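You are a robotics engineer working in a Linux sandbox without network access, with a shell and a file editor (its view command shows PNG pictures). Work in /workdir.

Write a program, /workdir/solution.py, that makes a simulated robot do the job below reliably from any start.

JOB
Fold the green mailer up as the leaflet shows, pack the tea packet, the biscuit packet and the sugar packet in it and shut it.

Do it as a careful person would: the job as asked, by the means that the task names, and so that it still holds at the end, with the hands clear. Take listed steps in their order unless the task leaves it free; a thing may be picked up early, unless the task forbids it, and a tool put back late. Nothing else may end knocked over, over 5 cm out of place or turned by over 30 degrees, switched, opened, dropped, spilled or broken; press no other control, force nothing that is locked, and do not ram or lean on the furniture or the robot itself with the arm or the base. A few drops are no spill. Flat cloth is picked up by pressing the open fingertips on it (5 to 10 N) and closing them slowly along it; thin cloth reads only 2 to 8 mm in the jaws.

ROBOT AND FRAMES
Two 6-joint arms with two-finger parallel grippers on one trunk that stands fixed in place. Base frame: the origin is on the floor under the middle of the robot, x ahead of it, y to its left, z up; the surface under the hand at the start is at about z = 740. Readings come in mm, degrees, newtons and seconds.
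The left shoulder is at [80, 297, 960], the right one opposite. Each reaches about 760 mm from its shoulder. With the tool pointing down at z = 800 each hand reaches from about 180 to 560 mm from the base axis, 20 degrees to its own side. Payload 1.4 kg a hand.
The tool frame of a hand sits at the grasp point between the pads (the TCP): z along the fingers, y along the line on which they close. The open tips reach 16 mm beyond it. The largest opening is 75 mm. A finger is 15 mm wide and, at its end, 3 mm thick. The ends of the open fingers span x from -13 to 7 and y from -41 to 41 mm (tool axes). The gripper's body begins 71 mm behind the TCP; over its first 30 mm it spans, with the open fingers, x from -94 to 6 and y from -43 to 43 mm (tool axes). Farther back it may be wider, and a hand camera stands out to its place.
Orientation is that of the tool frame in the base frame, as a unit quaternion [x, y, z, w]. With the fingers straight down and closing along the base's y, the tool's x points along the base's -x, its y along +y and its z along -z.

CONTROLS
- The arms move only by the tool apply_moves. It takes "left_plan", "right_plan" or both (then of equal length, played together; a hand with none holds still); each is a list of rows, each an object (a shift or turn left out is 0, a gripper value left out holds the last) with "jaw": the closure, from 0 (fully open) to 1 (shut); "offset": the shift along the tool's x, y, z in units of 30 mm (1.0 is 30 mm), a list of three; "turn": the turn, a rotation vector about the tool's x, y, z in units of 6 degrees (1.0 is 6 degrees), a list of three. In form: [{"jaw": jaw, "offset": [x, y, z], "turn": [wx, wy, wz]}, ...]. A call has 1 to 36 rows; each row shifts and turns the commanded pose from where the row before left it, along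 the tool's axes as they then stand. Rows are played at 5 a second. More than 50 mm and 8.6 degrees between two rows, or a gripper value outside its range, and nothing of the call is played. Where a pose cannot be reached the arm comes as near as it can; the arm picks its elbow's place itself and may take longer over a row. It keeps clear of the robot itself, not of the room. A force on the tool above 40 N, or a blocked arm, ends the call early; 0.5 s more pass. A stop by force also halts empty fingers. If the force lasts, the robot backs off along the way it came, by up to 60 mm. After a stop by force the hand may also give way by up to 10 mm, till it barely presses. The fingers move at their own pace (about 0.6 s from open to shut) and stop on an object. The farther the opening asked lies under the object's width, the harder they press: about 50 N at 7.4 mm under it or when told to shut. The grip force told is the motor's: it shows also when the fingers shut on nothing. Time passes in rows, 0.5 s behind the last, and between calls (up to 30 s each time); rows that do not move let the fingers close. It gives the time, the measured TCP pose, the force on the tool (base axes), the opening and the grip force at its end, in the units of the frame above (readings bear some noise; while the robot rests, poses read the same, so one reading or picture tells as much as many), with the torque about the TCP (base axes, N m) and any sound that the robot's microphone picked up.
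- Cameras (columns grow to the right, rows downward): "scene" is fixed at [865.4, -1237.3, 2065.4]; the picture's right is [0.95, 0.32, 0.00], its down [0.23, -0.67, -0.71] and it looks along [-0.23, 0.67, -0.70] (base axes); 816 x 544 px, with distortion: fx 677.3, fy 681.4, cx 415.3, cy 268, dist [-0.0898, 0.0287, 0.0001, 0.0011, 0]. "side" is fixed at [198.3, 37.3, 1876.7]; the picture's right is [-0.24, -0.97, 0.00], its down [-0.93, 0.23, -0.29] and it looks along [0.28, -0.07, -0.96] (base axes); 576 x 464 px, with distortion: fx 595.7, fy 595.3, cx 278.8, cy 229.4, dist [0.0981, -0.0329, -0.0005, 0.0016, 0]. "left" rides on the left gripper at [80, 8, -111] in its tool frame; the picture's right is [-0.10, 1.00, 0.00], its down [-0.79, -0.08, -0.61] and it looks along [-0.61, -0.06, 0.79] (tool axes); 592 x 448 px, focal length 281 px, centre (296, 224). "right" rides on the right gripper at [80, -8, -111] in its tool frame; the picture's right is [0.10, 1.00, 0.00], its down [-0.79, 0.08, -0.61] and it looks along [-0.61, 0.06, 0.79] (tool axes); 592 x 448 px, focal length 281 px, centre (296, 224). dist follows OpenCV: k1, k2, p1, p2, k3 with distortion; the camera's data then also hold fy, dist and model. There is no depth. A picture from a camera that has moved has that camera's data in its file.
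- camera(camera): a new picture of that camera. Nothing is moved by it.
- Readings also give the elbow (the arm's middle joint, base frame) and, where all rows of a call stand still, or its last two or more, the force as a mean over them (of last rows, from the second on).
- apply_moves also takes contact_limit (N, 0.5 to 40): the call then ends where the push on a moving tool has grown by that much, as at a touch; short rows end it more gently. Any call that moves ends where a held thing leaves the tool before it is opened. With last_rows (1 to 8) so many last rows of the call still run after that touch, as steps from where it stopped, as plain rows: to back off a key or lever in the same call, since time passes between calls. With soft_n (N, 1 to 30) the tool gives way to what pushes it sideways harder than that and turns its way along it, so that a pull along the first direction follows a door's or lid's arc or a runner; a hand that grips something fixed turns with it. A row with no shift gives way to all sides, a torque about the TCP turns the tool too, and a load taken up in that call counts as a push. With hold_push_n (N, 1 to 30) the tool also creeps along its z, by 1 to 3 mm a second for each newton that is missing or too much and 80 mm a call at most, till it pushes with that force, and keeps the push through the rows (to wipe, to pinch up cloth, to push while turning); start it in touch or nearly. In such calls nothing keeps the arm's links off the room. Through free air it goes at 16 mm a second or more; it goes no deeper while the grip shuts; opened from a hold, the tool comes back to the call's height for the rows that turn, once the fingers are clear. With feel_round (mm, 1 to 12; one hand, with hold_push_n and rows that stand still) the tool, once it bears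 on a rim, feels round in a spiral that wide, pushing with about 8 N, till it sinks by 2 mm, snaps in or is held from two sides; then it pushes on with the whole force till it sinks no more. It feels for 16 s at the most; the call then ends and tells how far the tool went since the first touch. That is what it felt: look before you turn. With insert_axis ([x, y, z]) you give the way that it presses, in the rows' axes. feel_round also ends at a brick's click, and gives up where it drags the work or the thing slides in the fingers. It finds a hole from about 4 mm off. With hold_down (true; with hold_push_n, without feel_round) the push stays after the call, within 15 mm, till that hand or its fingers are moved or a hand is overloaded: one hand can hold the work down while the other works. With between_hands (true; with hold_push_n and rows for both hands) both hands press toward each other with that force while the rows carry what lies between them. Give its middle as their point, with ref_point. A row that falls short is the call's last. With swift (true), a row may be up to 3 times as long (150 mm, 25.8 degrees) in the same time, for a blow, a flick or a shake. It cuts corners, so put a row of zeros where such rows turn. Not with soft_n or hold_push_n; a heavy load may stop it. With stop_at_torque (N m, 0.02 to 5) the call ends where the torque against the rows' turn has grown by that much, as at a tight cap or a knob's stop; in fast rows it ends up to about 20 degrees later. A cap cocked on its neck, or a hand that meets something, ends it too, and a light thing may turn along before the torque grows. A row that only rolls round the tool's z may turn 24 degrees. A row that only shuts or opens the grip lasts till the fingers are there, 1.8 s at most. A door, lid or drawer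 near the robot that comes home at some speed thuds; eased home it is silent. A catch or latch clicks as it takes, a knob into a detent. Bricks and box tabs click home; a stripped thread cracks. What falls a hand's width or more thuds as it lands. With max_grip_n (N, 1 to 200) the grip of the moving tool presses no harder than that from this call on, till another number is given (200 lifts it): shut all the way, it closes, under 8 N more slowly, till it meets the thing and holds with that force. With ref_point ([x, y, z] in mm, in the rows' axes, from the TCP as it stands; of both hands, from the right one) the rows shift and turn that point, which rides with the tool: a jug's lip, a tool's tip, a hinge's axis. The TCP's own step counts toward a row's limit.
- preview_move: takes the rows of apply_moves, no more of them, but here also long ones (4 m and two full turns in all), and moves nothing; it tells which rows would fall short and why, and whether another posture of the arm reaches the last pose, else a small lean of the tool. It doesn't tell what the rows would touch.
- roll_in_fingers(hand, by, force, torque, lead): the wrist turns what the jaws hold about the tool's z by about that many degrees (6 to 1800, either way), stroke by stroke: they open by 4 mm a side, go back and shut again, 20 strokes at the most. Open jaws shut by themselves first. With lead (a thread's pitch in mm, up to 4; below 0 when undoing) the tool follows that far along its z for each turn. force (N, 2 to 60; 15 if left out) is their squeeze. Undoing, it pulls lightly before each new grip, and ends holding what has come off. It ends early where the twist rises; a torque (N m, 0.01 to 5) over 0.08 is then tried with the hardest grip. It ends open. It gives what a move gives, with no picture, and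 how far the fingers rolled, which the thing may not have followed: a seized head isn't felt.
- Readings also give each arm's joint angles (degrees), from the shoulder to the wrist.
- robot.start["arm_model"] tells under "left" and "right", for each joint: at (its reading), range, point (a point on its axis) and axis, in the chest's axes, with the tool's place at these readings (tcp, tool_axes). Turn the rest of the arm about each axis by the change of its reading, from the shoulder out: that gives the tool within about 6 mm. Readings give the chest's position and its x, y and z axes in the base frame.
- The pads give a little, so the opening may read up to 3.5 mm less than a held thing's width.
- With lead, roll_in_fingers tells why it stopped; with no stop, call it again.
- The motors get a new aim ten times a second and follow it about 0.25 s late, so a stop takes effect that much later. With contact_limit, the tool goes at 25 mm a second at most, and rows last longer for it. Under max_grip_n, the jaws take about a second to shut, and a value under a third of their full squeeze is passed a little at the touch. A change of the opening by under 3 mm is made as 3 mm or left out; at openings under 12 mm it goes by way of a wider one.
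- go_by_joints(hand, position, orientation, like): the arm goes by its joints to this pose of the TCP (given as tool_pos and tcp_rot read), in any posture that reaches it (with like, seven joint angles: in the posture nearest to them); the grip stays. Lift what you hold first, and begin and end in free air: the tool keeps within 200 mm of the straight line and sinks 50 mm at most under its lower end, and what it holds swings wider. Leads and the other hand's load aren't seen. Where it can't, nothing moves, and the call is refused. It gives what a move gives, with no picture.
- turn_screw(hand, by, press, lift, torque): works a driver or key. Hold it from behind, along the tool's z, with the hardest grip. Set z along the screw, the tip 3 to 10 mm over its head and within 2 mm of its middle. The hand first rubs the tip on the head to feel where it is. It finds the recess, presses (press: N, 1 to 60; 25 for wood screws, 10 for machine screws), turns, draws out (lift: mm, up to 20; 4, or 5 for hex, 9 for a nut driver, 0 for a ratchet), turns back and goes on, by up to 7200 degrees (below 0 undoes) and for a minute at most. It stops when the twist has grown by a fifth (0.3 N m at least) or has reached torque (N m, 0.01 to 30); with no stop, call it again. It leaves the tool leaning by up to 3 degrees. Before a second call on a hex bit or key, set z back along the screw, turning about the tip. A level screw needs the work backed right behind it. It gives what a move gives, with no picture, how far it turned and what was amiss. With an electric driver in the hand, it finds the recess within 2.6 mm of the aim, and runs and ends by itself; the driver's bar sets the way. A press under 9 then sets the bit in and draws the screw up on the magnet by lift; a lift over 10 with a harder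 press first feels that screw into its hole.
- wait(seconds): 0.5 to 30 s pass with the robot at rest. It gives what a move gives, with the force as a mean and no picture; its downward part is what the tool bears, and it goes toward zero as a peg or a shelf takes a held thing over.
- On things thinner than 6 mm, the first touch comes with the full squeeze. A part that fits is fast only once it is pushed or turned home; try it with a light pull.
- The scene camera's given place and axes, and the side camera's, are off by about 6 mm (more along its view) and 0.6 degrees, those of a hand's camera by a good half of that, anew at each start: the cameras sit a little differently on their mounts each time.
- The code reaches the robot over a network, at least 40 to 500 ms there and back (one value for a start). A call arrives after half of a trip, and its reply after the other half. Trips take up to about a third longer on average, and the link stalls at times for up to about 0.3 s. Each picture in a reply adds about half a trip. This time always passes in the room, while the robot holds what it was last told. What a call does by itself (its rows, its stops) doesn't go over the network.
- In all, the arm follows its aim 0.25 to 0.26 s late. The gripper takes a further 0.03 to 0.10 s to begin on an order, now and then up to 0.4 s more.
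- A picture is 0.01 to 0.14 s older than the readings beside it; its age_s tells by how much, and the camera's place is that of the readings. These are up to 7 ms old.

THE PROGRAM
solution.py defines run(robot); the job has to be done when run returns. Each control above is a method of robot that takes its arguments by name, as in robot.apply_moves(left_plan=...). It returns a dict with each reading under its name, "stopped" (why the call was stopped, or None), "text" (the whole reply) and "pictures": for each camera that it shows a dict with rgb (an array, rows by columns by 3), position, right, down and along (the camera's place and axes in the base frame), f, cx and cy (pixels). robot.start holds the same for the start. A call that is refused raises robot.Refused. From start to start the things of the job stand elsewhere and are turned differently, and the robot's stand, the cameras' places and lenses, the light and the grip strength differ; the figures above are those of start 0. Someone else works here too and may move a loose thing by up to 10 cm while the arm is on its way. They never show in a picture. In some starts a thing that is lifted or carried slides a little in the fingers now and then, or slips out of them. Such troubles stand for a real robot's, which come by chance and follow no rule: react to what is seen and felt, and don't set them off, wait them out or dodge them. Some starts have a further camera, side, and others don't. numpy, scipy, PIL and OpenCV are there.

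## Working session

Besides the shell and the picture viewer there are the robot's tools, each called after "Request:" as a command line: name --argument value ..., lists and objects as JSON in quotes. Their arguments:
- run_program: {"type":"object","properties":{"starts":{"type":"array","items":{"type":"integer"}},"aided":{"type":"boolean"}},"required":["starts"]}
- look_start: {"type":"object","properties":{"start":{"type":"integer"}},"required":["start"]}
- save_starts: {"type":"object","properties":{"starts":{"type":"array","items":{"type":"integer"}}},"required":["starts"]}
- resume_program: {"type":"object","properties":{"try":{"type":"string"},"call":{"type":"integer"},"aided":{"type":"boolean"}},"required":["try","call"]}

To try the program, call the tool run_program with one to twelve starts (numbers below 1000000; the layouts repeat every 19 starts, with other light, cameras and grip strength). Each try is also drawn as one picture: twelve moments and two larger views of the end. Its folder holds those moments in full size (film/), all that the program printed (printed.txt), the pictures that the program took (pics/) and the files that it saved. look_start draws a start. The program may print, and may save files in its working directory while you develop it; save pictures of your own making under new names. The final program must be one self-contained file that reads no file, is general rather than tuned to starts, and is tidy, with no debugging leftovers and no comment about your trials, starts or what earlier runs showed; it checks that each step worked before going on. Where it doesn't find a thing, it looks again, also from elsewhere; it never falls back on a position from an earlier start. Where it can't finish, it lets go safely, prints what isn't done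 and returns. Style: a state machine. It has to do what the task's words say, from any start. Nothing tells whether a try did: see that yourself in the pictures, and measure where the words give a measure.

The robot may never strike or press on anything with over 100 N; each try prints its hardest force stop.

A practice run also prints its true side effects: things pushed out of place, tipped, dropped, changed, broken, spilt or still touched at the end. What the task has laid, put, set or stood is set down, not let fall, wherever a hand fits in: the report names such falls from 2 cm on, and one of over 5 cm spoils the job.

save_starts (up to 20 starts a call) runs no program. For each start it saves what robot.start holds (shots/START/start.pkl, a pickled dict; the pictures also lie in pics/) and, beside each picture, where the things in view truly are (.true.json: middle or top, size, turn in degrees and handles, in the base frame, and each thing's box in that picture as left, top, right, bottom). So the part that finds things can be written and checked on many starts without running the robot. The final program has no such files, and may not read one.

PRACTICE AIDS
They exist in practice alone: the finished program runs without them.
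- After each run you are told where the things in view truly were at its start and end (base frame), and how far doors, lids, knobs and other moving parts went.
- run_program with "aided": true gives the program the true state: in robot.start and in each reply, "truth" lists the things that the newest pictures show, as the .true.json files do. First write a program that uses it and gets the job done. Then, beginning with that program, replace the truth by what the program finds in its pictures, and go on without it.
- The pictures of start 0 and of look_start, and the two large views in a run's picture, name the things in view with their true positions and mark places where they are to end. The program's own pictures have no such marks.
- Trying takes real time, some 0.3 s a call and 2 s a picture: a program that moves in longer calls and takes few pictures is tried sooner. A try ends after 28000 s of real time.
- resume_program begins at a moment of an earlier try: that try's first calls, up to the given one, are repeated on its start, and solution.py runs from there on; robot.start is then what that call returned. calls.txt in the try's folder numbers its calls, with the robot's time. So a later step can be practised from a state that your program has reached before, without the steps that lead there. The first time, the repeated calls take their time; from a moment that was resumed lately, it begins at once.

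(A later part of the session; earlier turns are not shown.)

Request:
run_program --starts '[21,47,68,70,72,76,77,78,81,82,83,84]' --aided true

```text
start 21: the program ran to its end; ended at 1214 s after 600 calls; force stops 0; side effects: none; picture: runs/095_start21/film.png
truly, at the start (base frame, mm): green mailer middle [407.0, 51.0, 741.0], turned -68.0 degrees; tea packet middle [541.0, 334.0, 748.0], turned 177.0 degrees; green mailer inside top [411.0, 52.0, 743.0], turned -68.0 degrees; biscuit packet middle [328.0, 374.0, 748.0], turned 165.0 degrees; sugar packet middle [301.0, -214.0, 748.0], turned 55.0 degrees; green mailer front wall middle [319.0, 15.0, 741.0], turned to -0.0 degrees (shut 90.0, open 0.0); green mailer right front ear middle [363.0, -92.0, 741.0], turned to -0.0 degrees (shut 90.0, open 0.0); green mailer left front ear middle [277.0, 124.0, 741.0], turned to -0.0 degrees (shut 90.0, open 0.0); green mailer left inner wall middle [330.0, 245.0, 741.0], turned to 0.0 degrees (shut 90.0, open 0.0); green mailer left wall top middle [344.0, 209.0, 741.0], turned to 0.0 degrees (shut 90.0, open 0.0); green mailer left outer wall middle [359.0, 172.0, 741.0], turned to -0.0 degrees (shut 90.0, open 0.0); green mailer left back ear middle [452.0, 194.0, 741.0], turned to 0.0 degrees (shut 90.0, open 0.0); green mailer right outer wall middle [456.0, -70.0, 741.0], turned to -0.0 degrees (shut 90.0, open 0.0); green mailer right wall top middle [470.0, -107.0, 741.0], turned to 0.0 degrees (shut 90.0, open 0.0); green mailer back wall middle [496.0, 86.0, 741.0], turned to -0.0 degrees (shut 90.0, open 0.0); green mailer right inner wall middle [485.0, -143.0, 741.0], turned to 0.0 degrees (shut 90.0, open 0.0)
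truly, at the end (base frame, mm): green mailer middle [428.0, 14.0, 741.0], turned -92.0 degrees; tea packet middle [430.0, 18.0, 751.0], turned 177.0 degrees; green mailer inside top [432.0, 14.0, 743.0], turned -92.0 degrees; biscuit packet middle [430.0, 19.0, 768.0], turned 176.0 degrees; sugar packet middle [433.0, 14.0, 784.0], turned -1.0 degrees; green mailer left wall top middle [430.0, 104.0, 815.0], turned to 89.6 degrees (shut 90.0, open 0.0); green mailer right wall top middle [425.0, -76.0, 815.0], turned to 90.0 degrees (shut 90.0, open 0.0); green mailer left front ear middle [398.0, 105.0, 777.0], turned to 89.5 degrees (shut 90.0, open 0.0); green mailer right front ear middle [392.0, -75.0, 777.0], turned to 89.5 degrees (shut 90.0, open 0.0); green mailer left outer wall middle [430.0, 108.0, 778.0], turned to 89.6 degrees (shut 90.0, open 0.0); green mailer left lid wing middle [432.0, 93.0, 785.0], turned to 96.1 degrees (shut 90.0, open 0.0); green mailer left inner wall middle [430.0, 100.0, 779.0], turned to 89.8 degrees (shut 90.0, open 0.0); green mailer right outer wall middle [425.0, -79.0, 778.0], turned to 89.6 degrees (shut 90.0, open 0.0); green mailer right inner wall middle [425.0, -72.0, 779.0], turned to 89.4 degrees (shut 90.0, open 0.0); green mailer right lid wing middle [427.0, -65.0, 785.0], turned to 96.4 degrees (shut 90.0, open 0.0); green mailer left back ear middle [462.0, 103.0, 776.0], turned to 89.5 degrees (shut 90.0, open 0.0)
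truly, parts that move: green mailer front wall turns from 90 (shut) to 0 (open) degrees: -0 at the start, -0 to 147.5 on the way, 89.4 at the end; green mailer right front ear turns from 90 (shut) to 0 (open) degrees: -0 at the start, -29.8 to 145.1 on the way, 89.5 at the end; green mailer left front ear turns from 90 (shut) to 0 (open) degrees: -0 at the start, -29.3 to 148.2 on the way, 89.5 at the end; green mailer left inner wall turns from 90 (shut) to 0 (open) degrees: 0 at the start, -0.1 to 109.5 on the way, 89.8 at the end; green mailer left wall top turns from 90 (shut) to 0 (open) degrees: 0 at the start, -0.1 to 97.6 on the way, 89.6 at the end; green mailer left outer wall turns from 90 (shut) to 0 (open) degrees: -0 at the start, -0.4 to 90.4 on the way, 89.6 at the end; green mailer left back ear turns from 90 (shut) to 0 (open) degrees: 0 at the start, -24.6 to 156.3 on the way, 89.5 at the end; green mailer right outer wall turns from 90 (shut) to 0 (open) degrees: -0 at the start, -0.4 to 90.4 on the way, 89.6 at the end

start 47: the program ran to its end; ended at 1161 s after 580 calls; force stops 0; side effects: none; picture: runs/095_start47/film.png
truly, at the start (base frame, mm): green mailer middle [453.0, 105.0, 741.0], turned -88.0 degrees; tea packet middle [661.0, 330.0, 748.0], turned 0.0 degrees; green mailer inside top [457.0, 105.0, 743.0], turned -88.0 degrees; biscuit packet middle [657.0, 435.0, 748.0], turned -176.0 degrees; sugar packet middle [408.0, -241.0, 748.0], turned 118.0 degrees; green mailer left front ear middle [356.0, 219.0, 741.0], turned to -0.0 degrees (shut 90.0, open 0.0); green mailer right front ear middle [362.0, -14.0, 741.0], turned to -0.0 degrees (shut 90.0, open 0.0); green mailer left outer wall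 middle [449.0, 235.0, 741.0], turned to -0.0 degrees (shut 90.0, open 0.0); green mailer front wall middle [358.0, 102.0, 741.0], turned to -0.0 degrees (shut 90.0, open 0.0); green mailer left wall top middle [448.0, 275.0, 741.0], turned to 0.0 degrees (shut 90.0, open 0.0); green mailer left inner wall middle [447.0, 314.0, 741.0], turned to 0.0 degrees (shut 90.0, open 0.0); green mailer right wall top middle [458.0, -65.0, 741.0], turned to 0.0 degrees (shut 90.0, open 0.0); green mailer right outer wall middle [457.0, -25.0, 741.0], turned to -0.0 degrees (shut 90.0, open 0.0); green mailer right inner wall middle [459.0, -104.0, 741.0], turned to 0.0 degrees (shut 90.0, open 0.0); green mailer left back ear middle [544.0, 224.0, 741.0], turned to 0.0 degrees (shut 90.0, open 0.0); green mailer back wall middle [549.0, 108.0, 741.0], turned to -0.0 degrees (shut 90.0, open 0.0)
truly, at the end (base frame, mm): green mailer middle [425.0, 9.0, 741.0], turned -92.0 degrees; tea packet middle [428.0, 13.0, 751.0], turned -4.0 degrees; green mailer inside top [429.0, 8.0, 743.0], turned -92.0 degrees; biscuit packet middle [426.0, 15.0, 768.0], turned 176.0 degrees; sugar packet middle [431.0, 5.0, 784.0], turned -179.0 degrees; green mailer left wall top middle [429.0, 99.0, 815.0], turned to 89.5 degrees (shut 90.0, open 0.0); green mailer right wall top middle [422.0, -82.0, 814.0], turned to 90.8 degrees (shut 90.0, open 0.0); green mailer left front ear middle [396.0, 100.0, 777.0], turned to 89.5 degrees (shut 90.0, open 0.0); green mailer right front ear middle [389.0, -80.0, 777.0], turned to 89.5 degrees (shut 90.0, open 0.0); green mailer left outer wall middle [429.0, 102.0, 778.0], turned to 89.6 degrees (shut 90.0, open 0.0); green mailer left lid wing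 middle [430.0, 87.0, 785.0], turned to 96.4 degrees (shut 90.0, open 0.0); green mailer left inner wall middle [429.0, 95.0, 779.0], turned to 89.9 degrees (shut 90.0, open 0.0); green mailer right outer wall middle [422.0, -85.0, 778.0], turned to 89.6 degrees (shut 90.0, open 0.0); green mailer right inner wall middle [422.0, -78.0, 778.0], turned to 88.6 degrees (shut 90.0, open 0.0); green mailer right lid wing middle [424.0, -70.0, 785.0], turned to 96.6 degrees (shut 90.0, open 0.0); green mailer left back ear middle [461.0, 97.0, 776.0], turned to 89.5 degrees (shut 90.0, open 0.0)
truly, parts that move: green mailer left front ear turns from 90 (shut) to 0 (open) degrees: -0 at the start, -49 to 149.6 on the way, 89.5 at the end; green mailer right front ear turns from 90 (shut) to 0 (open) degrees: -0 at the start, -47 to 142.9 on the way, 89.5 at the end; green mailer left outer wall turns from 90 (shut) to 0 (open) degrees: -0 at the start, -0.3 to 90.4 on the way, 89.6 at the end; green mailer front wall turns from 90 (shut) to 0 (open) degrees: -0 at the start, -0 to 152.3 on the way, 89.3 at the end; green mailer left wall top turns from 90 (shut) to 0 (open) degrees: 0 at the start, -0.1 to 99.1 on the way, 89.5 at the end; green mailer left inner wall turns from 90 (shut) to 0 (open) degrees: 0 at the start, -0.1 to 110.5 on the way, 89.9 at the end; green mailer right wall top turns from 90 (shut) to 0 (open) degrees: 0 at the start, 0 to 99.4 on the way, 90.8 at the end; green mailer right outer wall turns from 90 (shut) to 0 (open) degrees: -0 at the start, -0.3 to 90.3 on the way, 89.6 at the end

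start 68: the program ran to its end; ended at 1597 s after 688 calls; force stops 1, the hardest at 40 N; side effects: none; picture: runs/095_start68/film.png
truly, at the start (base frame, mm): green mailer middle [401.0, -124.0, 741.0], turned -90.0 degrees; tea packet middle [392.0, 214.0, 748.0], turned 139.0 degrees; green mailer inside top [405.0, -124.0, 743.0], turned -90.0 degrees; biscuit packet middle [569.0, 248.0, 748.0], turned 82.0 degrees; sugar packet middle [570.0, -335.0, 748.0], turned -106.0 degrees; green mailer right outer wall middle [401.0, -254.0, 741.0], turned to -0.0 degrees (shut 90.0, open 0.0); green mailer right wall top middle [402.0, -294.0, 741.0], turned to 0.0 degrees (shut 90.0, open 0.0); green mailer right front ear middle [307.0, -241.0, 741.0], turned to -0.0 degrees (shut 90.0, open 0.0); green mailer right inner wall middle [402.0, -333.0, 741.0], turned to 0.0 degrees (shut 90.0, open 0.0); green mailer left inner wall middle [400.0, 85.0, 741.0], turned to 0.0 degrees (shut 90.0, open 0.0); green mailer right back ear middle [495.0, -240.0, 741.0], turned to 0.0 degrees (shut 90.0, open 0.0); green mailer left wall top middle [400.0, 46.0, 741.0], turned to 0.0 degrees (shut 90.0, open 0.0); green mailer front wall middle [306.0, -124.0, 741.0], turned to -0.0 degrees (shut 90.0, open 0.0); green mailer left front ear middle [306.0, -8.0, 741.0], turned to -0.0 degrees (shut 90.0, open 0.0); green mailer left outer wall middle [400.0, 6.0, 741.0], turned to -0.0 degrees (shut 90.0, open 0.0); green mailer back wall middle [497.0, -124.0, 741.0], turned to -0.0 degrees (shut 90.0, open 0.0)
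truly, at the end (base frame, mm): green mailer middle [426.0, 13.0, 741.0], turned -93.0 degrees; tea packet middle [428.0, 16.0, 751.0], turned 176.0 degrees; green mailer inside top [430.0, 13.0, 743.0], turned -93.0 degrees; sugar packet middle [428.0, 9.0, 784.0], turned -179.0 degrees; green mailer left wall top middle [431.0, 103.0, 815.0], turned to 89.9 degrees (shut 90.0, open 0.0); green mailer right wall top middle [422.0, -77.0, 815.0], turned to 90.3 degrees (shut 90.0, open 0.0); green mailer left front ear middle [398.0, 104.0, 777.0], turned to 89.5 degrees (shut 90.0, open 0.0); green mailer right front ear middle [389.0, -76.0, 777.0], turned to 89.5 degrees (shut 90.0, open 0.0); green mailer left outer wall middle [431.0, 106.0, 778.0], turned to 89.6 degrees (shut 90.0, open 0.0); green mailer left lid wing middle [432.0, 91.0, 785.0], turned to 98.1 degrees (shut 90.0, open 0.0); green mailer left inner wall middle [431.0, 99.0, 779.0], turned to 89.6 degrees (shut 90.0, open 0.0); green mailer right outer wall middle [422.0, -81.0, 778.0], turned to 89.6 degrees (shut 90.0, open 0.0); green mailer right lid wing middle [424.0, -67.0, 785.0], turned to 94.8 degrees (shut 90.0, open 0.0); green mailer right inner wall middle [422.0, -73.0, 779.0], turned to 89.2 degrees (shut 90.0, open 0.0); green mailer left back ear middle [463.0, 101.0, 776.0], turned to 89.5 degrees (shut 90.0, open 0.0); green mailer right back ear middle [454.0, -79.0, 776.0], turned to 89.5 degrees (shut 90.0, open 0.0)
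truly, parts that move: green mailer right outer wall turns from 90 (shut) to 0 (open) degrees: -0 at the start, -0.3 to 90.4 on the way, 89.6 at the end; green mailer right wall top turns from 90 (shut) to 0 (open) degrees: 0 at the start, 0 to 99.2 on the way, 90.3 at the end; green mailer right front ear turns from 90 (shut) to 0 (open) degrees: -0 at the start, -28.8 to 141.7 on the way, 89.5 at the end; green mailer right inner wall turns from 90 (shut) to 0 (open) degrees: 0 at the start, -0.1 to 110 on the way, 89.2 at the end; green mailer left inner wall turns from 90 (shut) to 0 (open) degrees: 0 at the start, -0.1 to 110.8 on the way, 89.6 at the end; green mailer right back ear turns from 90 (shut) to 0 (open) degrees: 0 at the start, -13.1 to 156.3 on the way, 89.5 at the end; green mailer left wall top turns from 90 (shut) to 0 (open) degrees: 0 at the start, 0 to 98.6 on the way, 89.9 at the end; green mailer front wall turns from 90 (shut) to 0 (open) degrees: -0 at the start, -0 to 147.2 on the way, 89.4 at the end

start 70: the program ran to its end; ended at 1373 s after 587 calls; force stops 0; side effects: none; picture: runs/095_start70/film.png
truly, at the start (base frame, mm): green mailer middle [421.0, 25.0, 741.0], turned -101.0 degrees; tea packet middle [420.0, 459.0, 748.0], turned -10.0 degrees; green mailer inside top [425.0, 24.0, 743.0], turned -101.0 degrees; biscuit packet middle [582.0, 301.0, 748.0], turned 170.0 degrees; sugar packet middle [393.0, -291.0, 748.0], turned -59.0 degrees; green mailer right front ear middle [306.0, -71.0, 741.0], turned to -0.0 degrees (shut 90.0, open 0.0); green mailer right outer wall middle [396.0, -103.0, 741.0], turned to -0.0 degrees (shut 90.0, open 0.0); green mailer right wall top middle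 [388.0, -142.0, 741.0], turned to 0.0 degrees (shut 90.0, open 0.0); green mailer right inner wall middle [381.0, -180.0, 741.0], turned to 0.0 degrees (shut 90.0, open 0.0); green mailer front wall middle [328.0, 43.0, 741.0], turned to 0.0 degrees (shut 90.0, open 0.0); green mailer left front ear middle [352.0, 157.0, 741.0], turned to -0.0 degrees (shut 90.0, open 0.0); green mailer right back ear middle [491.0, -108.0, 741.0], turned to 0.0 degrees (shut 90.0, open 0.0); green mailer left inner wall middle [462.0, 230.0, 741.0], turned to 0.0 degrees (shut 90.0, open 0.0); green mailer left wall top middle [455.0, 191.0, 741.0], turned to 0.0 degrees (shut 90.0, open 0.0); green mailer left outer wall middle [447.0, 152.0, 741.0], turned to -0.0 degrees (shut 90.0, open 0.0); green mailer back wall middle [515.0, 6.0, 741.0], turned to -0.0 degrees (shut 90.0, open 0.0)
truly, at the end (base frame, mm): green mailer middle [427.0, 15.0, 741.0], turned -93.0 degrees; tea packet middle [428.0, 20.0, 751.0], turned -7.0 degrees; green mailer inside top [431.0, 15.0, 743.0], turned -93.0 degrees; biscuit packet middle [431.0, 17.0, 768.0], turned 175.0 degrees; sugar packet middle [432.0, 13.0, 784.0], turned -3.0 degrees; green mailer left wall top middle [433.0, 105.0, 814.0], turned to 90.6 degrees (shut 90.0, open 0.0); green mailer right wall top middle [422.0, -75.0, 814.0], turned to 90.7 degrees (shut 90.0, open 0.0); green mailer left front ear middle [400.0, 107.0, 777.0], turned to 89.5 degrees (shut 90.0, open 0.0); green mailer right front ear middle [389.0, -73.0, 777.0], turned to 89.5 degrees (shut 90.0, open 0.0); green mailer left outer wall middle [433.0, 108.0, 778.0], turned to 89.6 degrees (shut 90.0, open 0.0); green mailer left lid wing middle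 [434.0, 94.0, 785.0], turned to 95.3 degrees (shut 90.0, open 0.0); green mailer left inner wall middle [433.0, 101.0, 778.0], turned to 88.8 degrees (shut 90.0, open 0.0); green mailer right outer wall middle [422.0, -78.0, 778.0], turned to 89.6 degrees (shut 90.0, open 0.0); green mailer right inner wall middle [422.0, -71.0, 778.0], turned to 88.7 degrees (shut 90.0, open 0.0); green mailer right lid wing middle [425.0, -64.0, 785.0], turned to 97.2 degrees (shut 90.0, open 0.0); green mailer left back ear middle [465.0, 103.0, 776.0], turned to 89.5 degrees (shut 90.0, open 0.0)
truly, parts that move: green mailer right front ear turns from 90 (shut) to 0 (open) degrees: -0 at the start, -47 to 145.6 on the way, 89.5 at the end; green mailer right outer wall turns from 90 (shut) to 0 (open) degrees: -0 at the start, -0.2 to 90.3 on the way, 89.6 at the end; green mailer right wall top turns from 90 (shut) to 0 (open) degrees: 0 at the start, 0 to 99.6 on the way, 90.7 at the end; green mailer right inner wall turns from 90 (shut) to 0 (open) degrees: 0 at the start, -0.1 to 98.9 on the way, 88.7 at the end; green mailer front wall turns from 90 (shut) to 0 (open) degrees: 0 at the start, 0 to 152.4 on the way, 89.4 at the end; green mailer left front ear turns from 90 (shut) to 0 (open) degrees: -0 at the start, -49.2 to 149.8 on the way, 89.5 at the end; green mailer right back ear turns from 90 (shut) to 0 (open) degrees: 0 at the start, -16.9 to 151.8 on the way, 89.5 at the end; green mailer left inner wall turns from 90 (shut) to 0 (open) degrees: 0 at the start, 0 to 98.9 on the way, 88.8 at the end

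start 72: the program ran to its end; ended at 1223 s after 554 calls; force stops 0; side effects: none; picture: runs/095_start72/film.png
truly, at the start (base frame, mm): green mailer middle [378.0, 95.0, 741.0], turned -77.0 degrees; tea packet middle [565.0, 512.0, 748.0], turned 54.0 degrees; green mailer inside top [382.0, 96.0, 743.0], turned -77.0 degrees; biscuit packet middle [580.0, 391.0, 748.0], turned 90.0 degrees; sugar packet middle [323.0, -192.0, 748.0], turned -120.0 degrees; green mailer right front ear middle [313.0, -40.0, 741.0], turned to -0.0 degrees (shut 90.0, open 0.0); green mailer front wall middle [285.0, 73.0, 741.0], turned to 0.0 degrees (shut 90.0, open 0.0); green mailer right outer wall middle [408.0, -32.0, 741.0], turned to -0.0 degrees (shut 90.0, open 0.0); green mailer right wall top middle [417.0, -70.0, 741.0], turned to 0.0 degrees (shut 90.0, open 0.0); green mailer left front ear middle [260.0, 187.0, 741.0], turned to -0.0 degrees (shut 90.0, open 0.0); green mailer right inner wall middle [425.0, -109.0, 741.0], turned to 0.0 degrees (shut 90.0, open 0.0); green mailer right back ear middle [496.0, 3.0, 741.0], turned to 0.0 degrees (shut 90.0, open 0.0); green mailer left outer wall middle [349.0, 222.0, 741.0], turned to -0.0 degrees (shut 90.0, open 0.0); green mailer back wall middle [471.0, 117.0, 741.0], turned to -0.0 degrees (shut 90.0, open 0.0); green mailer left wall top middle [340.0, 260.0, 741.0], turned to 0.0 degrees (shut 90.0, open 0.0); green mailer left back ear middle [443.0, 230.0, 741.0], turned to 0.0 degrees (shut 90.0, open 0.0)
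truly, at the end (base frame, mm): green mailer middle [429.0, 7.0, 741.0], turned -91.0 degrees; tea packet middle [429.0, 12.0, 751.0], turned -4.0 degrees; biscuit packet middle [431.0, 13.0, 768.0], turned 177.0 degrees; sugar packet middle [430.0, 4.0, 784.0], turned -177.0 degrees; green mailer left wall top middle [430.0, 97.0, 815.0], turned to 89.5 degrees (shut 90.0, open 0.0); green mailer right wall top middle [427.0, -83.0, 815.0], turned to 90.4 degrees (shut 90.0, open 0.0); green mailer left front ear middle [397.0, 98.0, 777.0], turned to 89.5 degrees (shut 90.0, open 0.0); green mailer right front ear middle [394.0, -83.0, 777.0], turned to 89.5 degrees (shut 90.0, open 0.0); green mailer left outer wall middle [430.0, 100.0, 778.0], turned to 89.6 degrees (shut 90.0, open 0.0); green mailer left lid wing middle [432.0, 86.0, 785.0], turned to 97.1 degrees (shut 90.0, open 0.0); green mailer left inner wall middle [430.0, 93.0, 779.0], turned to 90.0 degrees (shut 90.0, open 0.0); green mailer right outer wall middle [427.0, -87.0, 778.0], turned to 89.6 degrees (shut 90.0, open 0.0); green mailer right lid wing middle [429.0, -73.0, 785.0], turned to 95.0 degrees (shut 90.0, open 0.0); green mailer right inner wall middle [427.0, -79.0, 779.0], turned to 89.1 degrees (shut 90.0, open 0.0); green mailer left back ear middle [462.0, 96.0, 776.0], turned to 89.5 degrees (shut 90.0, open 0.0); green mailer right back ear middle [459.0, -84.0, 776.0], turned to 89.5 degrees (shut 90.0, open 0.0)
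truly, parts that move: green mailer right front ear turns from 90 (shut) to 0 (open) degrees: -0 at the start, -27.9 to 148.6 on the way, 89.5 at the end; green mailer front wall turns from 90 (shut) to 0 (open) degrees: 0 at the start, 0 to 146.9 on the way, 89.4 at the end; green mailer right outer wall turns from 90 (shut) to 0 (open) degrees: -0 at the start, -0.4 to 90.3 on the way, 89.6 at the end; green mailer right wall top turns from 90 (shut) to 0 (open) degrees: 0 at the start, -0.1 to 99.5 on the way, 90.4 at the end; green mailer left front ear turns from 90 (shut) to 0 (open) degrees: -0 at the start, -27.9 to 149.3 on the way, 89.5 at the end; green mailer right inner wall turns from 90 (shut) to 0 (open) degrees: 0 at the start, 0 to 109.7 on the way, 89.1 at the end; green mailer right back ear turns from 90 (shut) to 0 (open) degrees: 0 at the start, -25.9 to 157.8 on the way, 89.5 at the end; green mailer left outer wall turns from 90 (shut) to 0 (open) degrees: -0 at the start, -0.4 to 90.4 on the way, 89.6 at the end

start 76: the program ran to its end; ended at 1397 s after 577 calls; force stops 0; side effects: none; picture: runs/095_start76/film.png
truly, at the start (base frame, mm): green mailer middle [449.0, 50.0, 741.0], turned -57.0 degrees; tea packet middle [373.0, 398.0, 748.0], turned -24.0 degrees; green mailer inside top [453.0, 52.0, 743.0], turned -57.0 degrees; biscuit packet middle [532.0, 409.0, 748.0], turned -113.0 degrees; sugar packet middle [481.0, -223.0, 748.0], turned -51.0 degrees; green mailer left inner wall middle [334.0, 225.0, 741.0], turned to 0.0 degrees (shut 90.0, open 0.0); green mailer left wall top middle [356.0, 192.0, 741.0], turned to 0.0 degrees (shut 90.0, open 0.0); green mailer front wall middle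 [370.0, -2.0, 741.0], turned to -0.0 degrees (shut 90.0, open 0.0); green mailer left outer wall middle [378.0, 159.0, 741.0], turned to -0.0 degrees (shut 90.0, open 0.0); green mailer left front ear middle [306.0, 95.0, 741.0], turned to -0.0 degrees (shut 90.0, open 0.0); green mailer right front ear middle [435.0, -99.0, 741.0], turned to -0.0 degrees (shut 90.0, open 0.0); green mailer left back ear middle [464.0, 199.0, 741.0], turned to 0.0 degrees (shut 90.0, open 0.0); green mailer left lid wing middle [547.0, 246.0, 741.0], turned to 0.0 degrees (shut 90.0, open 0.0); green mailer right outer wall middle [521.0, -58.0, 741.0], turned to -0.0 degrees (shut 90.0, open 0.0); green mailer right wall top middle [543.0, -92.0, 741.0], turned to 0.0 degrees (shut 90.0, open 0.0); green mailer back wall middle [529.0, 103.0, 741.0], turned to -0.0 degrees (shut 90.0, open 0.0)
truly, at the end (base frame, mm): green mailer middle [432.0, 10.0, 741.0], turned -93.0 degrees; tea packet middle [434.0, 16.0, 751.0], turned -6.0 degrees; green mailer inside top [436.0, 10.0, 743.0], turned -93.0 degrees; biscuit packet middle [434.0, 20.0, 768.0], turned 177.0 degrees; sugar packet middle [437.0, 9.0, 784.0], turned 1.0 degrees; green mailer left wall top middle [436.0, 100.0, 815.0], turned to 89.6 degrees (shut 90.0, open 0.0); green mailer right wall top middle [427.0, -80.0, 815.0], turned to 89.8 degrees (shut 90.0, open 0.0); green mailer left front ear middle [403.0, 102.0, 777.0], turned to 89.5 degrees (shut 90.0, open 0.0); green mailer right front ear middle [394.0, -78.0, 777.0], turned to 89.5 degrees (shut 90.0, open 0.0); green mailer left outer wall middle [436.0, 104.0, 778.0], turned to 89.6 degrees (shut 90.0, open 0.0); green mailer left lid wing middle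 [437.0, 89.0, 785.0], turned to 97.8 degrees (shut 90.0, open 0.0); green mailer left inner wall middle [436.0, 97.0, 779.0], turned to 89.8 degrees (shut 90.0, open 0.0); green mailer right outer wall middle [427.0, -83.0, 778.0], turned to 89.6 degrees (shut 90.0, open 0.0); green mailer right inner wall middle [427.0, -76.0, 779.0], turned to 89.7 degrees (shut 90.0, open 0.0); green mailer right lid wing middle [429.0, -68.0, 785.0], turned to 97.3 degrees (shut 90.0, open 0.0); green mailer left back ear middle [468.0, 99.0, 776.0], turned to 89.5 degrees (shut 90.0, open 0.0)
truly, parts that move: green mailer left inner wall turns from 90 (shut) to 0 (open) degrees: 0 at the start, -0.1 to 109.9 on the way, 89.8 at the end; green mailer left wall top turns from 90 (shut) to 0 (open) degrees: 0 at the start, 0 to 97.6 on the way, 89.6 at the end; green mailer front wall turns from 90 (shut) to 0 (open) degrees: -0 at the start, -0 to 151.9 on the way, 89.4 at the end; green mailer left outer wall turns from 90 (shut) to 0 (open) degrees: -0 at the start, -0.4 to 90.4 on the way, 89.6 at the end; green mailer left front ear turns from 90 (shut) to 0 (open) degrees: -0 at the start, -47.5 to 146.1 on the way, 89.5 at the end; green mailer right front ear turns from 90 (shut) to 0 (open) degrees: -0 at the start, -47.7 to 142.8 on the way, 89.5 at the end; green mailer left back ear turns from 90 (shut) to 0 (open) degrees: 0 at the start, -25.6 to 154.6 on the way, 89.5 at the end; green mailer left lid wing turns from 90 (shut) to 0 (open) degrees: 0 at the start, 0 to 167.8 on the way, 97.8 at the end

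start 77: the program ran to its end; ended at 1336 s after 662 calls; force stops 0; side effects: none; picture: runs/095_start77/film.png
truly, at the start (base frame, mm): green mailer middle [506.0, 18.0, 741.0], turned 113.0 degrees; tea packet middle [370.0, 368.0, 748.0], turned -38.0 degrees; green mailer inside top [503.0, 16.0, 743.0], turned 113.0 degrees; biscuit packet middle [585.0, 255.0, 748.0], turned -108.0 degrees; sugar packet middle [437.0, -332.0, 748.0], turned -109.0 degrees; green mailer lid middle [332.0, -57.0, 741.0], turned to -0.0 degrees (shut 90.0, open 0.0); green mailer tuck flap middle [249.0, -93.0, 741.0], turned to -0.0 degrees (shut 90.0, open 0.0); green mailer left lid wing middle [376.0, -157.0, 741.0], turned to 0.0 degrees (shut 90.0, open 0.0); green mailer back wall middle [418.0, -20.0, 741.0], turned to -0.0 degrees (shut 90.0, open 0.0); green mailer right lid wing middle [289.0, 43.0, 741.0], turned to 0.0 degrees (shut 90.0, open 0.0); green mailer left back ear middle [466.0, -126.0, 741.0], turned to 0.0 degrees (shut 90.0, open 0.0); green mailer right back ear middle [374.0, 87.0, 741.0], turned to 0.0 degrees (shut 90.0, open 0.0); green mailer right inner wall middle [423.0, 210.0, 741.0], turned to 0.0 degrees (shut 90.0, open 0.0); green mailer right wall top middle [439.0, 174.0, 741.0], turned to 0.0 degrees (shut 90.0, open 0.0); green mailer right outer wall middle [455.0, 137.0, 741.0], turned to -0.0 degrees (shut 90.0, open 0.0); green mailer left outer wall middle [558.0, -101.0, 741.0], turned to -0.0 degrees (shut 90.0, open 0.0)
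truly, at the end (base frame, mm): green mailer middle [441.0, 9.0, 741.0], turned -93.0 degrees; tea packet middle [443.0, 14.0, 751.0], turned -6.0 degrees; green mailer inside top [445.0, 9.0, 743.0], turned -93.0 degrees; biscuit packet middle [444.0, 12.0, 768.0], turned -5.0 degrees; sugar packet middle [444.0, 6.0, 784.0], turned 1.0 degrees; green mailer left wall top middle [445.0, 99.0, 815.0], turned to 89.6 degrees (shut 90.0, open 0.0); green mailer right wall top middle [436.0, -81.0, 815.0], turned to 90.4 degrees (shut 90.0, open 0.0); green mailer left front ear middle [413.0, 101.0, 777.0], turned to 89.5 degrees (shut 90.0, open 0.0); green mailer right front ear middle [403.0, -79.0, 777.0], turned to 89.5 degrees (shut 90.0, open 0.0); green mailer left outer wall middle [446.0, 103.0, 778.0], turned to 89.6 degrees (shut 90.0, open 0.0); green mailer left lid wing middle [446.0, 88.0, 785.0], turned to 97.0 degrees (shut 90.0, open 0.0); green mailer left inner wall middle [445.0, 95.0, 779.0], turned to 89.8 degrees (shut 90.0, open 0.0); green mailer right outer wall middle [436.0, -84.0, 778.0], turned to 89.6 degrees (shut 90.0, open 0.0); green mailer right lid wing middle [438.0, -71.0, 785.0], turned to 94.3 degrees (shut 90.0, open 0.0); green mailer right inner wall middle [436.0, -77.0, 779.0], turned to 89.1 degrees (shut 90.0, open 0.0); green mailer left back ear middle [477.0, 98.0, 776.0], turned to 89.5 degrees (shut 90.0, open 0.0)
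truly, parts that move: green mailer lid turns from 90 (shut) to 0 (open) degrees: -0 at the start, -26.2 to 91.5 on the way, 91.5 at the end; green mailer tuck flap turns from 90 (shut) to 0 (open) degrees: -0 at the start, -0.1 to 114.4 on the way, 88.1 at the end; green mailer left lid wing turns from 90 (shut) to 0 (open) degrees: 0 at the start, 0 to 167 on the way, 97 at the end; green mailer back wall turns from 90 (shut) to 0 (open) degrees: -0 at the start, -0.1 to 147.2 on the way, 91 at the end; green mailer right lid wing turns from 90 (shut) to 0 (open) degrees: 0 at the start, -19.1 to 169 on the way, 94.3 at the end; green mailer left back ear turns from 90 (shut) to 0 (open) degrees: 0 at the start, -27.9 to 152.9 on the way, 89.5 at the end; green mailer right back ear turns from 90 (shut) to 0 (open) degrees: 0 at the start, -13.5 to 157.8 on the way, 89.5 at the end; green mailer right inner wall turns from 90 (shut) to 0 (open) degrees: 0 at the start, -0.1 to 110.2 on the way, 89.1 at the end

start 78: the program ran to its end; ended at 1164 s after 590 calls; force stops 0; side effects: none; picture: runs/095_start78/film.png
truly, at the start (base frame, mm): green mailer middle [407.0, 51.0, 741.0], turned -68.0 degrees; tea packet middle [541.0, 334.0, 748.0], turned 177.0 degrees; green mailer inside top [411.0, 52.0, 743.0], turned -68.0 degrees; biscuit packet middle [328.0, 374.0, 748.0], turned 165.0 degrees; sugar packet middle [301.0, -214.0, 748.0], turned 55.0 degrees; green mailer front wall middle [319.0, 15.0, 741.0], turned to -0.0 degrees (shut 90.0, open 0.0); green mailer left inner wall middle [330.0, 245.0, 741.0], turned to 0.0 degrees (shut 90.0, open 0.0); green mailer right front ear middle [363.0, -92.0, 741.0], turned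 to -0.0 degrees (shut 90.0, open 0.0); green mailer left wall top middle [344.0, 209.0, 741.0], turned to 0.0 degrees (shut 90.0, open 0.0); green mailer left back ear middle [452.0, 194.0, 741.0], turned to 0.0 degrees (shut 90.0, open 0.0); green mailer left outer wall middle [359.0, 172.0, 741.0], turned to -0.0 degrees (shut 90.0, open 0.0); green mailer left front ear middle [277.0, 124.0, 741.0], turned to -0.0 degrees (shut 90.0, open 0.0); green mailer right outer wall middle [456.0, -70.0, 741.0], turned to -0.0 degrees (shut 90.0, open 0.0); green mailer left lid wing middle [543.0, 223.0, 741.0], turned to 0.0 degrees (shut 90.0, open 0.0); green mailer right wall top middle [470.0, -107.0, 741.0], turned to 0.0 degrees (shut 90.0, open 0.0); green mailer right inner wall middle [485.0, -143.0, 741.0], turned to 0.0 degrees (shut 90.0, open 0.0)
truly, at the end (base frame, mm): green mailer middle [432.0, 15.0, 741.0], turned -93.0 degrees; tea packet middle [435.0, 19.0, 751.0], turned 176.0 degrees; green mailer inside top [436.0, 15.0, 743.0], turned -93.0 degrees; biscuit packet middle [436.0, 17.0, 768.0], turned 176.0 degrees; green mailer left wall top middle [437.0, 106.0, 815.0], turned to 89.2 degrees (shut 90.0, open 0.0); green mailer right wall top middle [428.0, -75.0, 815.0], turned to 90.0 degrees (shut 90.0, open 0.0); green mailer left front ear middle [404.0, 107.0, 777.0], turned to 89.5 degrees (shut 90.0, open 0.0); green mailer right front ear middle [395.0, -73.0, 777.0], turned to 89.5 degrees (shut 90.0, open 0.0); green mailer left outer wall middle [437.0, 109.0, 778.0], turned to 89.6 degrees (shut 90.0, open 0.0); green mailer left lid wing middle [438.0, 94.0, 785.0], turned to 97.1 degrees (shut 90.0, open 0.0); green mailer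 left inner wall middle [437.0, 102.0, 779.0], turned to 90.2 degrees (shut 90.0, open 0.0); green mailer right outer wall middle [428.0, -78.0, 778.0], turned to 89.6 degrees (shut 90.0, open 0.0); green mailer right inner wall middle [428.0, -71.0, 779.0], turned to 89.4 degrees (shut 90.0, open 0.0); green mailer right lid wing middle [430.0, -63.0, 785.0], turned to 97.0 degrees (shut 90.0, open 0.0); green mailer left back ear middle [469.0, 104.0, 776.0], turned to 89.5 degrees (shut 90.0, open 0.0); green mailer right back ear middle [460.0, -76.0, 776.0], turned to 89.5 degrees (shut 90.0, open 0.0)
truly, parts that move: green mailer front wall turns from 90 (shut) to 0 (open) degrees: -0 at the start, -0 to 152.9 on the way, 89.4 at the end; green mailer left inner wall turns from 90 (shut) to 0 (open) degrees: 0 at the start, 0 to 110 on the way, 90.2 at the end; green mailer right front ear turns from 90 (shut) to 0 (open) degrees: -0 at the start, -48 to 146.3 on the way, 89.5 at the end; green mailer left wall top turns from 90 (shut) to 0 (open) degrees: 0 at the start, 0 to 97.1 on the way, 89.2 at the end; green mailer left back ear turns from 90 (shut) to 0 (open) degrees: 0 at the start, -26.9 to 155 on the way, 89.5 at the end; green mailer left outer wall turns from 90 (shut) to 0 (open) degrees: -0 at the start, -0.5 to 90.4 on the way, 89.6 at the end; green mailer left front ear turns from 90 (shut) to 0 (open) degrees: -0 at the start, -51.1 to 146.7 on the way, 89.5 at the end; green mailer right outer wall turns from 90 (shut) to 0 (open) degrees: -0 at the start, -0.4 to 90.3 on the way, 89.6 at the end

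start 81: the program ran to its end; ended at 1374 s after 691 calls; force stops 0; side effects: none; picture: runs/095_start81/film.png
truly, at the start (base frame, mm): green mailer middle [464.0, -28.0, 741.0], turned 149.0 degrees; tea packet middle [529.0, 277.0, 748.0], turned -151.0 degrees; green mailer inside top [462.0, -31.0, 743.0], turned 149.0 degrees; biscuit packet middle [332.0, 213.0, 748.0], turned -79.0 degrees; sugar packet middle [534.0, -309.0, 748.0], turned 102.0 degrees; green mailer right lid wing middle [273.0, -133.0, 741.0], turned to 0.0 degrees (shut 90.0, open 0.0); green mailer lid middle [366.0, -190.0, 741.0], turned to -0.0 degrees (shut 90.0, open 0.0); green mailer right back ear middle [316.0, -48.0, 741.0], turned to 0.0 degrees (shut 90.0, open 0.0); green mailer back wall middle [415.0, -109.0, 741.0], turned to -0.0 degrees (shut 90.0, open 0.0); green mailer tuck flap middle [320.0, -267.0, 741.0], turned to -0.0 degrees (shut 90.0, open 0.0); green mailer right outer wall middle [353.0, 40.0, 741.0], turned to -0.0 degrees (shut 90.0, open 0.0); green mailer left lid wing middle [460.0, -246.0, 741.0], turned to 0.0 degrees (shut 90.0, open 0.0); green mailer right inner wall middle [286.0, 81.0, 741.0], turned to 0.0 degrees (shut 90.0, open 0.0); green mailer right wall top middle [319.0, 60.0, 741.0], turned to 0.0 degrees (shut 90.0, open 0.0); green mailer left back ear middle [515.0, -168.0, 741.0], turned to 0.0 degrees (shut 90.0, open 0.0); green mailer right front ear middle [414.0, 113.0, 741.0], turned to -0.0 degrees (shut 90.0, open 0.0)
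truly, at the end (base frame, mm): green mailer middle [427.0, 7.0, 741.0], turned -92.0 degrees; tea packet middle [428.0, 8.0, 751.0], turned 178.0 degrees; green mailer inside top [431.0, 7.0, 743.0], turned -92.0 degrees; biscuit packet middle [428.0, 9.0, 768.0], turned -3.0 degrees; sugar packet middle [429.0, 4.0, 784.0], turned -179.0 degrees; green mailer left wall top middle [429.0, 97.0, 815.0], turned to 90.1 degrees (shut 90.0, open 0.0); green mailer right wall top middle [424.0, -83.0, 814.0], turned to 90.8 degrees (shut 90.0, open 0.0); green mailer left front ear middle [396.0, 98.0, 777.0], turned to 89.5 degrees (shut 90.0, open 0.0); green mailer right front ear middle [391.0, -82.0, 777.0], turned to 89.5 degrees (shut 90.0, open 0.0); green mailer left outer wall middle [429.0, 100.0, 778.0], turned to 89.6 degrees (shut 90.0, open 0.0); green mailer left lid wing middle [430.0, 86.0, 785.0], turned to 96.9 degrees (shut 90.0, open 0.0); green mailer left inner wall middle [429.0, 93.0, 779.0], turned to 89.3 degrees (shut 90.0, open 0.0); green mailer right outer wall middle [424.0, -87.0, 778.0], turned to 89.6 degrees (shut 90.0, open 0.0); green mailer right lid wing middle [426.0, -72.0, 785.0], turned to 96.9 degrees (shut 90.0, open 0.0); green mailer right inner wall middle [424.0, -79.0, 778.0], turned to 88.6 degrees (shut 90.0, open 0.0); green mailer left back ear middle [461.0, 96.0, 776.0], turned to 89.5 degrees (shut 90.0, open 0.0)
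truly, parts that move: green mailer right lid wing turns from 90 (shut) to 0 (open) degrees: 0 at the start, -41.5 to 167.8 on the way, 96.9 at the end; green mailer lid turns from 90 (shut) to 0 (open) degrees: -0 at the start, -17.9 to 91.3 on the way, 91.3 at the end; green mailer right back ear turns from 90 (shut) to 0 (open) degrees: 0 at the start, -14.8 to 159.6 on the way, 89.5 at the end; green mailer back wall turns from 90 (shut) to 0 (open) degrees: -0 at the start, -0.1 to 147.8 on the way, 91 at the end; green mailer tuck flap turns from 90 (shut) to 0 (open) degrees: -0 at the start, -0 to 114.4 on the way, 88.3 at the end; green mailer right outer wall turns from 90 (shut) to 0 (open) degrees: -0 at the start, -0.3 to 90.4 on the way, 89.6 at the end; green mailer left lid wing turns from 90 (shut) to 0 (open) degrees: 0 at the start, 0 to 167.6 on the way, 96.9 at the end; green mailer right inner wall turns from 90 (shut) to 0 (open) degrees: 0 at the start, -4.7 to 99 on the way, 88.6 at the end

start 82: the program ran to its end; ended at 1541 s after 666 calls; force stops 1, the hardest at 40 N; side effects: none; picture: runs/095_start82/film.png
truly, at the start (base frame, mm): green mailer middle [455.0, -142.0, 741.0], turned 53.0 degrees; tea packet middle [333.0, 301.0, 748.0], turned -109.0 degrees; green mailer inside top [451.0, -139.0, 743.0], turned 53.0 degrees; biscuit packet middle [560.0, 150.0, 748.0], turned 126.0 degrees; sugar packet middle [343.0, -433.0, 748.0], turned -71.0 degrees; green mailer right lid wing middle [368.0, 59.0, 741.0], turned to 0.0 degrees (shut 90.0, open 0.0); green mailer lid middle [303.0, -29.0, 741.0], turned to -0.0 degrees (shut 90.0, open 0.0); green mailer tuck flap middle [230.0, 25.0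, 741.0], turned to -0.0 degrees (shut 90.0, open 0.0); green mailer right back ear middle [449.0, 8.0, 741.0], turned to 0.0 degrees (shut 90.0, open 0.0); green mailer back wall middle [378.0, -85.0, 741.0], turned to -0.0 degrees (shut 90.0, open 0.0); green mailer left wall top middle [353.0, -278.0, 741.0], turned to 0.0 degrees (shut 90.0, open 0.0); green mailer left outer wall middle [377.0, -246.0, 741.0], turned to -0.0 degrees (shut 90.0, open 0.0); green mailer left inner wall middle [330.0, -309.0, 741.0], turned to 0.0 degrees (shut 90.0, open 0.0); green mailer left back ear middle [309.0, -179.0, 741.0], turned to 0.0 degrees (shut 90.0, open 0.0); green mailer left lid wing middle [237.0, -116.0, 741.0], turned to 0.0 degrees (shut 90.0, open 0.0); green mailer left front ear middle [460.0, -291.0, 741.0], turned to -0.0 degrees (shut 90.0, open 0.0)
truly, at the end (base frame, mm): green mailer middle [433.0, 15.0, 741.0], turned -93.0 degrees; tea packet middle [433.0, 19.0, 751.0], turned -5.0 degrees; biscuit packet middle [432.0, 19.0, 768.0], turned 175.0 degrees; sugar packet middle [437.0, 9.0, 784.0], turned 2.0 degrees; green mailer left wall top middle [437.0, 105.0, 815.0], turned to 89.8 degrees (shut 90.0, open 0.0); green mailer left front ear middle [404.0, 106.0, 777.0], turned to 89.5 degrees (shut 90.0, open 0.0); green mailer right wall top middle [429.0, -76.0, 815.0], turned to 89.7 degrees (shut 90.0, open 0.0); green mailer left outer wall middle [437.0, 108.0, 778.0], turned to 89.6 degrees (shut 90.0, open 0.0); green mailer right front ear middle [396.0, -74.0, 777.0], turned to 89.5 degrees (shut 90.0, open 0.0); green mailer left lid wing middle [439.0, 93.0, 785.0], turned to 97.6 degrees (shut 90.0, open 0.0); green mailer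 left inner wall middle [437.0, 101.0, 779.0], turned to 89.6 degrees (shut 90.0, open 0.0); green mailer right outer wall middle [429.0, -79.0, 778.0], turned to 89.6 degrees (shut 90.0, open 0.0); green mailer right inner wall middle [429.0, -72.0, 779.0], turned to 89.8 degrees (shut 90.0, open 0.0); green mailer right lid wing middle [432.0, -64.0, 785.0], turned to 97.3 degrees (shut 90.0, open 0.0); green mailer left back ear middle [469.0, 103.0, 776.0], turned to 89.5 degrees (shut 90.0, open 0.0); green mailer lid middle [434.0, 15.0, 812.0], turned to 91.5 degrees (shut 90.0, open 0.0)
truly, parts that move: green mailer right lid wing turns from 90 (shut) to 0 (open) degrees: 0 at the start, -30 to 167.1 on the way, 97.3 at the end; green mailer lid turns from 90 (shut) to 0 (open) degrees: -0 at the start, -19.5 to 91.5 on the way, 91.5 at the end; green mailer tuck flap turns from 90 (shut) to 0 (open) degrees: -0 at the start, -0 to 114.4 on the way, 88.1 at the end; green mailer right back ear turns from 90 (shut) to 0 (open) degrees: 0 at the start, -12.9 to 162.6 on the way, 89.5 at the end; green mailer back wall turns from 90 (shut) to 0 (open) degrees: -0 at the start, -0.1 to 146.4 on the way, 90.8 at the end; green mailer left wall top turns from 90 (shut) to 0 (open) degrees: 0 at the start, -0.1 to 98.7 on the way, 89.8 at the end; green mailer left outer wall turns from 90 (shut) to 0 (open) degrees: -0 at the start, -0.5 to 90.4 on the way, 89.6 at the end; green mailer left inner wall turns from 90 (shut) to 0 (open) degrees: 0 at the start, -0.1 to 110.7 on the way, 89.6 at the end

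start 83: the program ran to its end; ended at 1179 s after 592 calls; force stops 0; side effects: none; picture: runs/095_start83/film.png
truly, at the start (base frame, mm): green mailer middle [310.0, 3.0, 741.0], turned -91.0 degrees; tea packet middle [439.0, 266.0, 748.0], turned 177.0 degrees; green mailer inside top [314.0, 3.0, 743.0], turned -91.0 degrees; biscuit packet middle [388.0, 381.0, 748.0], turned 93.0 degrees; sugar packet middle [417.0, -380.0, 748.0], turned 7.0 degrees; green mailer right front ear middle [214.0, -112.0, 741.0], turned to -0.0 degrees (shut 90.0, open 0.0); green mailer right outer wall middle [308.0, -127.0, 741.0], turned to -0.0 degrees (shut 90.0, open 0.0); green mailer right wall top middle [308.0, -167.0, 741.0], turned to 0.0 degrees (shut 90.0, open 0.0); green mailer left inner wall middle [314.0, 212.0, 741.0], turned to 0.0 degrees (shut 90.0, open 0.0); green mailer left wall top middle [313.0, 173.0, 741.0], turned to 0.0 degrees (shut 90.0, open 0.0); green mailer front wall middle [215.0, 4.0, 741.0], turned to -0.0 degrees (shut 90.0, open 0.0); green mailer right inner wall middle [307.0, -206.0, 741.0], turned to 0.0 degrees (shut 90.0, open 0.0); green mailer left outer wall middle [313.0, 133.0, 741.0], turned to -0.0 degrees (shut 90.0, open 0.0); green mailer right back ear middle [403.0, -115.0, 741.0], turned to 0.0 degrees (shut 90.0, open 0.0); green mailer back wall middle [406.0, 1.0, 741.0], turned to -0.0 degrees (shut 90.0, open 0.0); green mailer left back ear middle [406.0, 118.0, 741.0], turned to 0.0 degrees (shut 90.0, open 0.0)
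truly, at the end (base frame, mm): green mailer middle [426.0, 10.0, 741.0], turned -90.0 degrees; tea packet middle [428.0, 12.0, 751.0], turned 177.0 degrees; sugar packet middle [430.0, 7.0, 784.0], turned 1.0 degrees; green mailer left wall top middle [426.0, 100.0, 815.0], turned to 89.4 degrees (shut 90.0, open 0.0); green mailer left front ear middle [393.0, 100.0, 777.0], turned to 89.5 degrees (shut 90.0, open 0.0); green mailer right wall top middle [426.0, -80.0, 814.0], turned to 90.6 degrees (shut 90.0, open 0.0); green mailer left outer wall middle [426.0, 104.0, 778.0], turned to 89.6 degrees (shut 90.0, open 0.0); green mailer left lid wing middle [428.0, 89.0, 785.0], turned to 97.8 degrees (shut 90.0, open 0.0); green mailer left inner wall middle [426.0, 97.0, 779.0], turned to 90.1 degrees (shut 90.0, open 0.0); green mailer right front ear middle [393.0, -80.0, 777.0], turned to 89.5 degrees (shut 90.0, open 0.0); green mailer right outer wall middle [426.0, -83.0, 778.0], turned to 89.6 degrees (shut 90.0, open 0.0); green mailer right inner wall middle [426.0, -76.0, 778.0], turned to 88.8 degrees (shut 90.0, open 0.0); green mailer right lid wing middle [427.0, -69.0, 785.0], turned to 96.2 degrees (shut 90.0, open 0.0); green mailer left back ear middle [458.0, 100.0, 776.0], turned to 89.5 degrees (shut 90.0, open 0.0); green mailer lid middle [426.0, 10.0, 812.0], turned to 91.4 degrees (shut 90.0, open 0.0); green mailer front wall middle [366.0, 10.0, 778.0], turned to 89.4 degrees (shut 90.0, open 0.0)
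truly, parts that move: green mailer right front ear turns from 90 (shut) to 0 (open) degrees: -0 at the start, -21.6 to 144.2 on the way, 89.5 at the end; green mailer right outer wall turns from 90 (shut) to 0 (open) degrees: -0 at the start, -0.4 to 90.3 on the way, 89.6 at the end; green mailer right wall top turns from 90 (shut) to 0 (open) degrees: 0 at the start, 0 to 99.6 on the way, 90.6 at the end; green mailer left inner wall turns from 90 (shut) to 0 (open) degrees: 0 at the start, -0.1 to 110.5 on the way, 90.1 at the end; green mailer left wall top turns from 90 (shut) to 0 (open) degrees: 0 at the start, -0.1 to 97.5 on the way, 89.4 at the end; green mailer front wall turns from 90 (shut) to 0 (open) degrees: -0 at the start, -0 to 143.8 on the way, 89.4 at the end; green mailer right inner wall turns from 90 (shut) to 0 (open) degrees: 0 at the start, -0.1 to 99 on the way, 88.8 at the end; green mailer left outer wall turns from 90 (shut) to 0 (open) degrees: -0 at the start, -0.6 to 90.4 on the way, 89.6 at the end

start 84: the program ran to its end; ended at 1369 s after 605 calls; force stops 0; side effects: none; picture: runs/095_start84/film.png
truly, at the start (base frame, mm): green mailer middle [398.0, 77.0, 741.0], turned -67.0 degrees; tea packet middle [440.0, 499.0, 748.0], turned -164.0 degrees; green mailer inside top [402.0, 78.0, 743.0], turned -67.0 degrees; biscuit packet middle [335.0, 408.0, 748.0], turned 163.0 degrees; sugar packet middle [503.0, -230.0, 748.0], turned -144.0 degrees; green mailer left inner wall middle [315.0, 269.0, 741.0], turned to 0.0 degrees (shut 90.0, open 0.0); green mailer left wall top middle [331.0, 233.0, 741.0], turned to 0.0 degrees (shut 90.0, open 0.0); green mailer left outer wall middle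 [347.0, 196.0, 741.0], turned to -0.0 degrees (shut 90.0, open 0.0); green mailer left back ear middle [438.0, 221.0, 741.0], turned to 0.0 degrees (shut 90.0, open 0.0); green mailer left front ear middle [266.0, 146.0, 741.0], turned to -0.0 degrees (shut 90.0, open 0.0); green mailer left lid wing middle [529.0, 252.0, 741.0], turned to 0.0 degrees (shut 90.0, open 0.0); green mailer back wall middle [486.0, 115.0, 741.0], turned to -0.0 degrees (shut 90.0, open 0.0); green mailer front wall middle [311.0, 39.0, 741.0], turned to -0.0 degrees (shut 90.0, open 0.0); green mailer right inner wall middle [481.0, -115.0, 741.0], turned to 0.0 degrees (shut 90.0, open 0.0); leaflet middle [747.0, -344.0, 873.0], turned -84.0 degrees; green mailer lid middle [572.0, 152.0, 741.0], turned to -0.0 degrees (shut 90.0, open 0.0)
truly, at the end (base frame, mm): green mailer middle [428.0, 15.0, 741.0], turned -93.0 degrees; tea packet middle [428.0, 21.0, 751.0], turned 174.0 degrees; green mailer inside top [432.0, 15.0, 743.0], turned -93.0 degrees; biscuit packet middle [432.0, 18.0, 768.0], turned 173.0 degrees; sugar packet middle [434.0, 15.0, 784.0], turned 177.0 degrees; green mailer left wall top middle [433.0, 105.0, 815.0], turned to 90.1 degrees (shut 90.0, open 0.0); green mailer right wall top middle [423.0, -75.0, 814.0], turned to 90.9 degrees (shut 90.0, open 0.0); green mailer left front ear middle [401.0, 107.0, 777.0], turned to 89.5 degrees (shut 90.0, open 0.0); green mailer right front ear middle [390.0, -73.0, 777.0], turned to 89.5 degrees (shut 90.0, open 0.0); green mailer left outer wall middle [434.0, 109.0, 778.0], turned to 89.6 degrees (shut 90.0, open 0.0); green mailer left lid wing middle [434.0, 94.0, 785.0], turned to 96.7 degrees (shut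 90.0, open 0.0); green mailer left inner wall middle [433.0, 102.0, 779.0], turned to 89.3 degrees (shut 90.0, open 0.0); green mailer right outer wall middle [422.0, -78.0, 778.0], turned to 89.6 degrees (shut 90.0, open 0.0); green mailer right inner wall middle [423.0, -71.0, 778.0], turned to 88.6 degrees (shut 90.0, open 0.0); green mailer right lid wing middle [425.0, -63.0, 785.0], turned to 97.3 degrees (shut 90.0, open 0.0); green mailer left back ear middle [465.0, 103.0, 776.0], turned to 89.5 degrees (shut 90.0, open 0.0)
truly, parts that move: green mailer left inner wall turns from 90 (shut) to 0 (open) degrees: 0 at the start, -0.1 to 98.8 on the way, 89.3 at the end; green mailer left wall top turns from 90 (shut) to 0 (open) degrees: 0 at the start, -0.1 to 98.9 on the way, 90.1 at the end; green mailer left outer wall turns from 90 (shut) to 0 (open) degrees: -0 at the start, -0.4 to 90.4 on the way, 89.6 at the end; green mailer left back ear turns from 90 (shut) to 0 (open) degrees: 0 at the start, -27.1 to 149.2 on the way, 89.5 at the end; green mailer left front ear turns from 90 (shut) to 0 (open) degrees: -0 at the start, -29.3 to 147.6 on the way, 89.5 at the end; green mailer left lid wing turns from 90 (shut) to 0 (open) degrees: 0 at the start, 0 to 166.4 on the way, 96.7 at the end; green mailer back wall turns from 90 (shut) to 0 (open) degrees: -0 at the start, -0 to 146.4 on the way, 90.8 at the end; green mailer front wall turns from 90 (shut) to 0 (open) degrees: -0 at the start, -0 to 147.6 on the way, 89.4 at the end
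```

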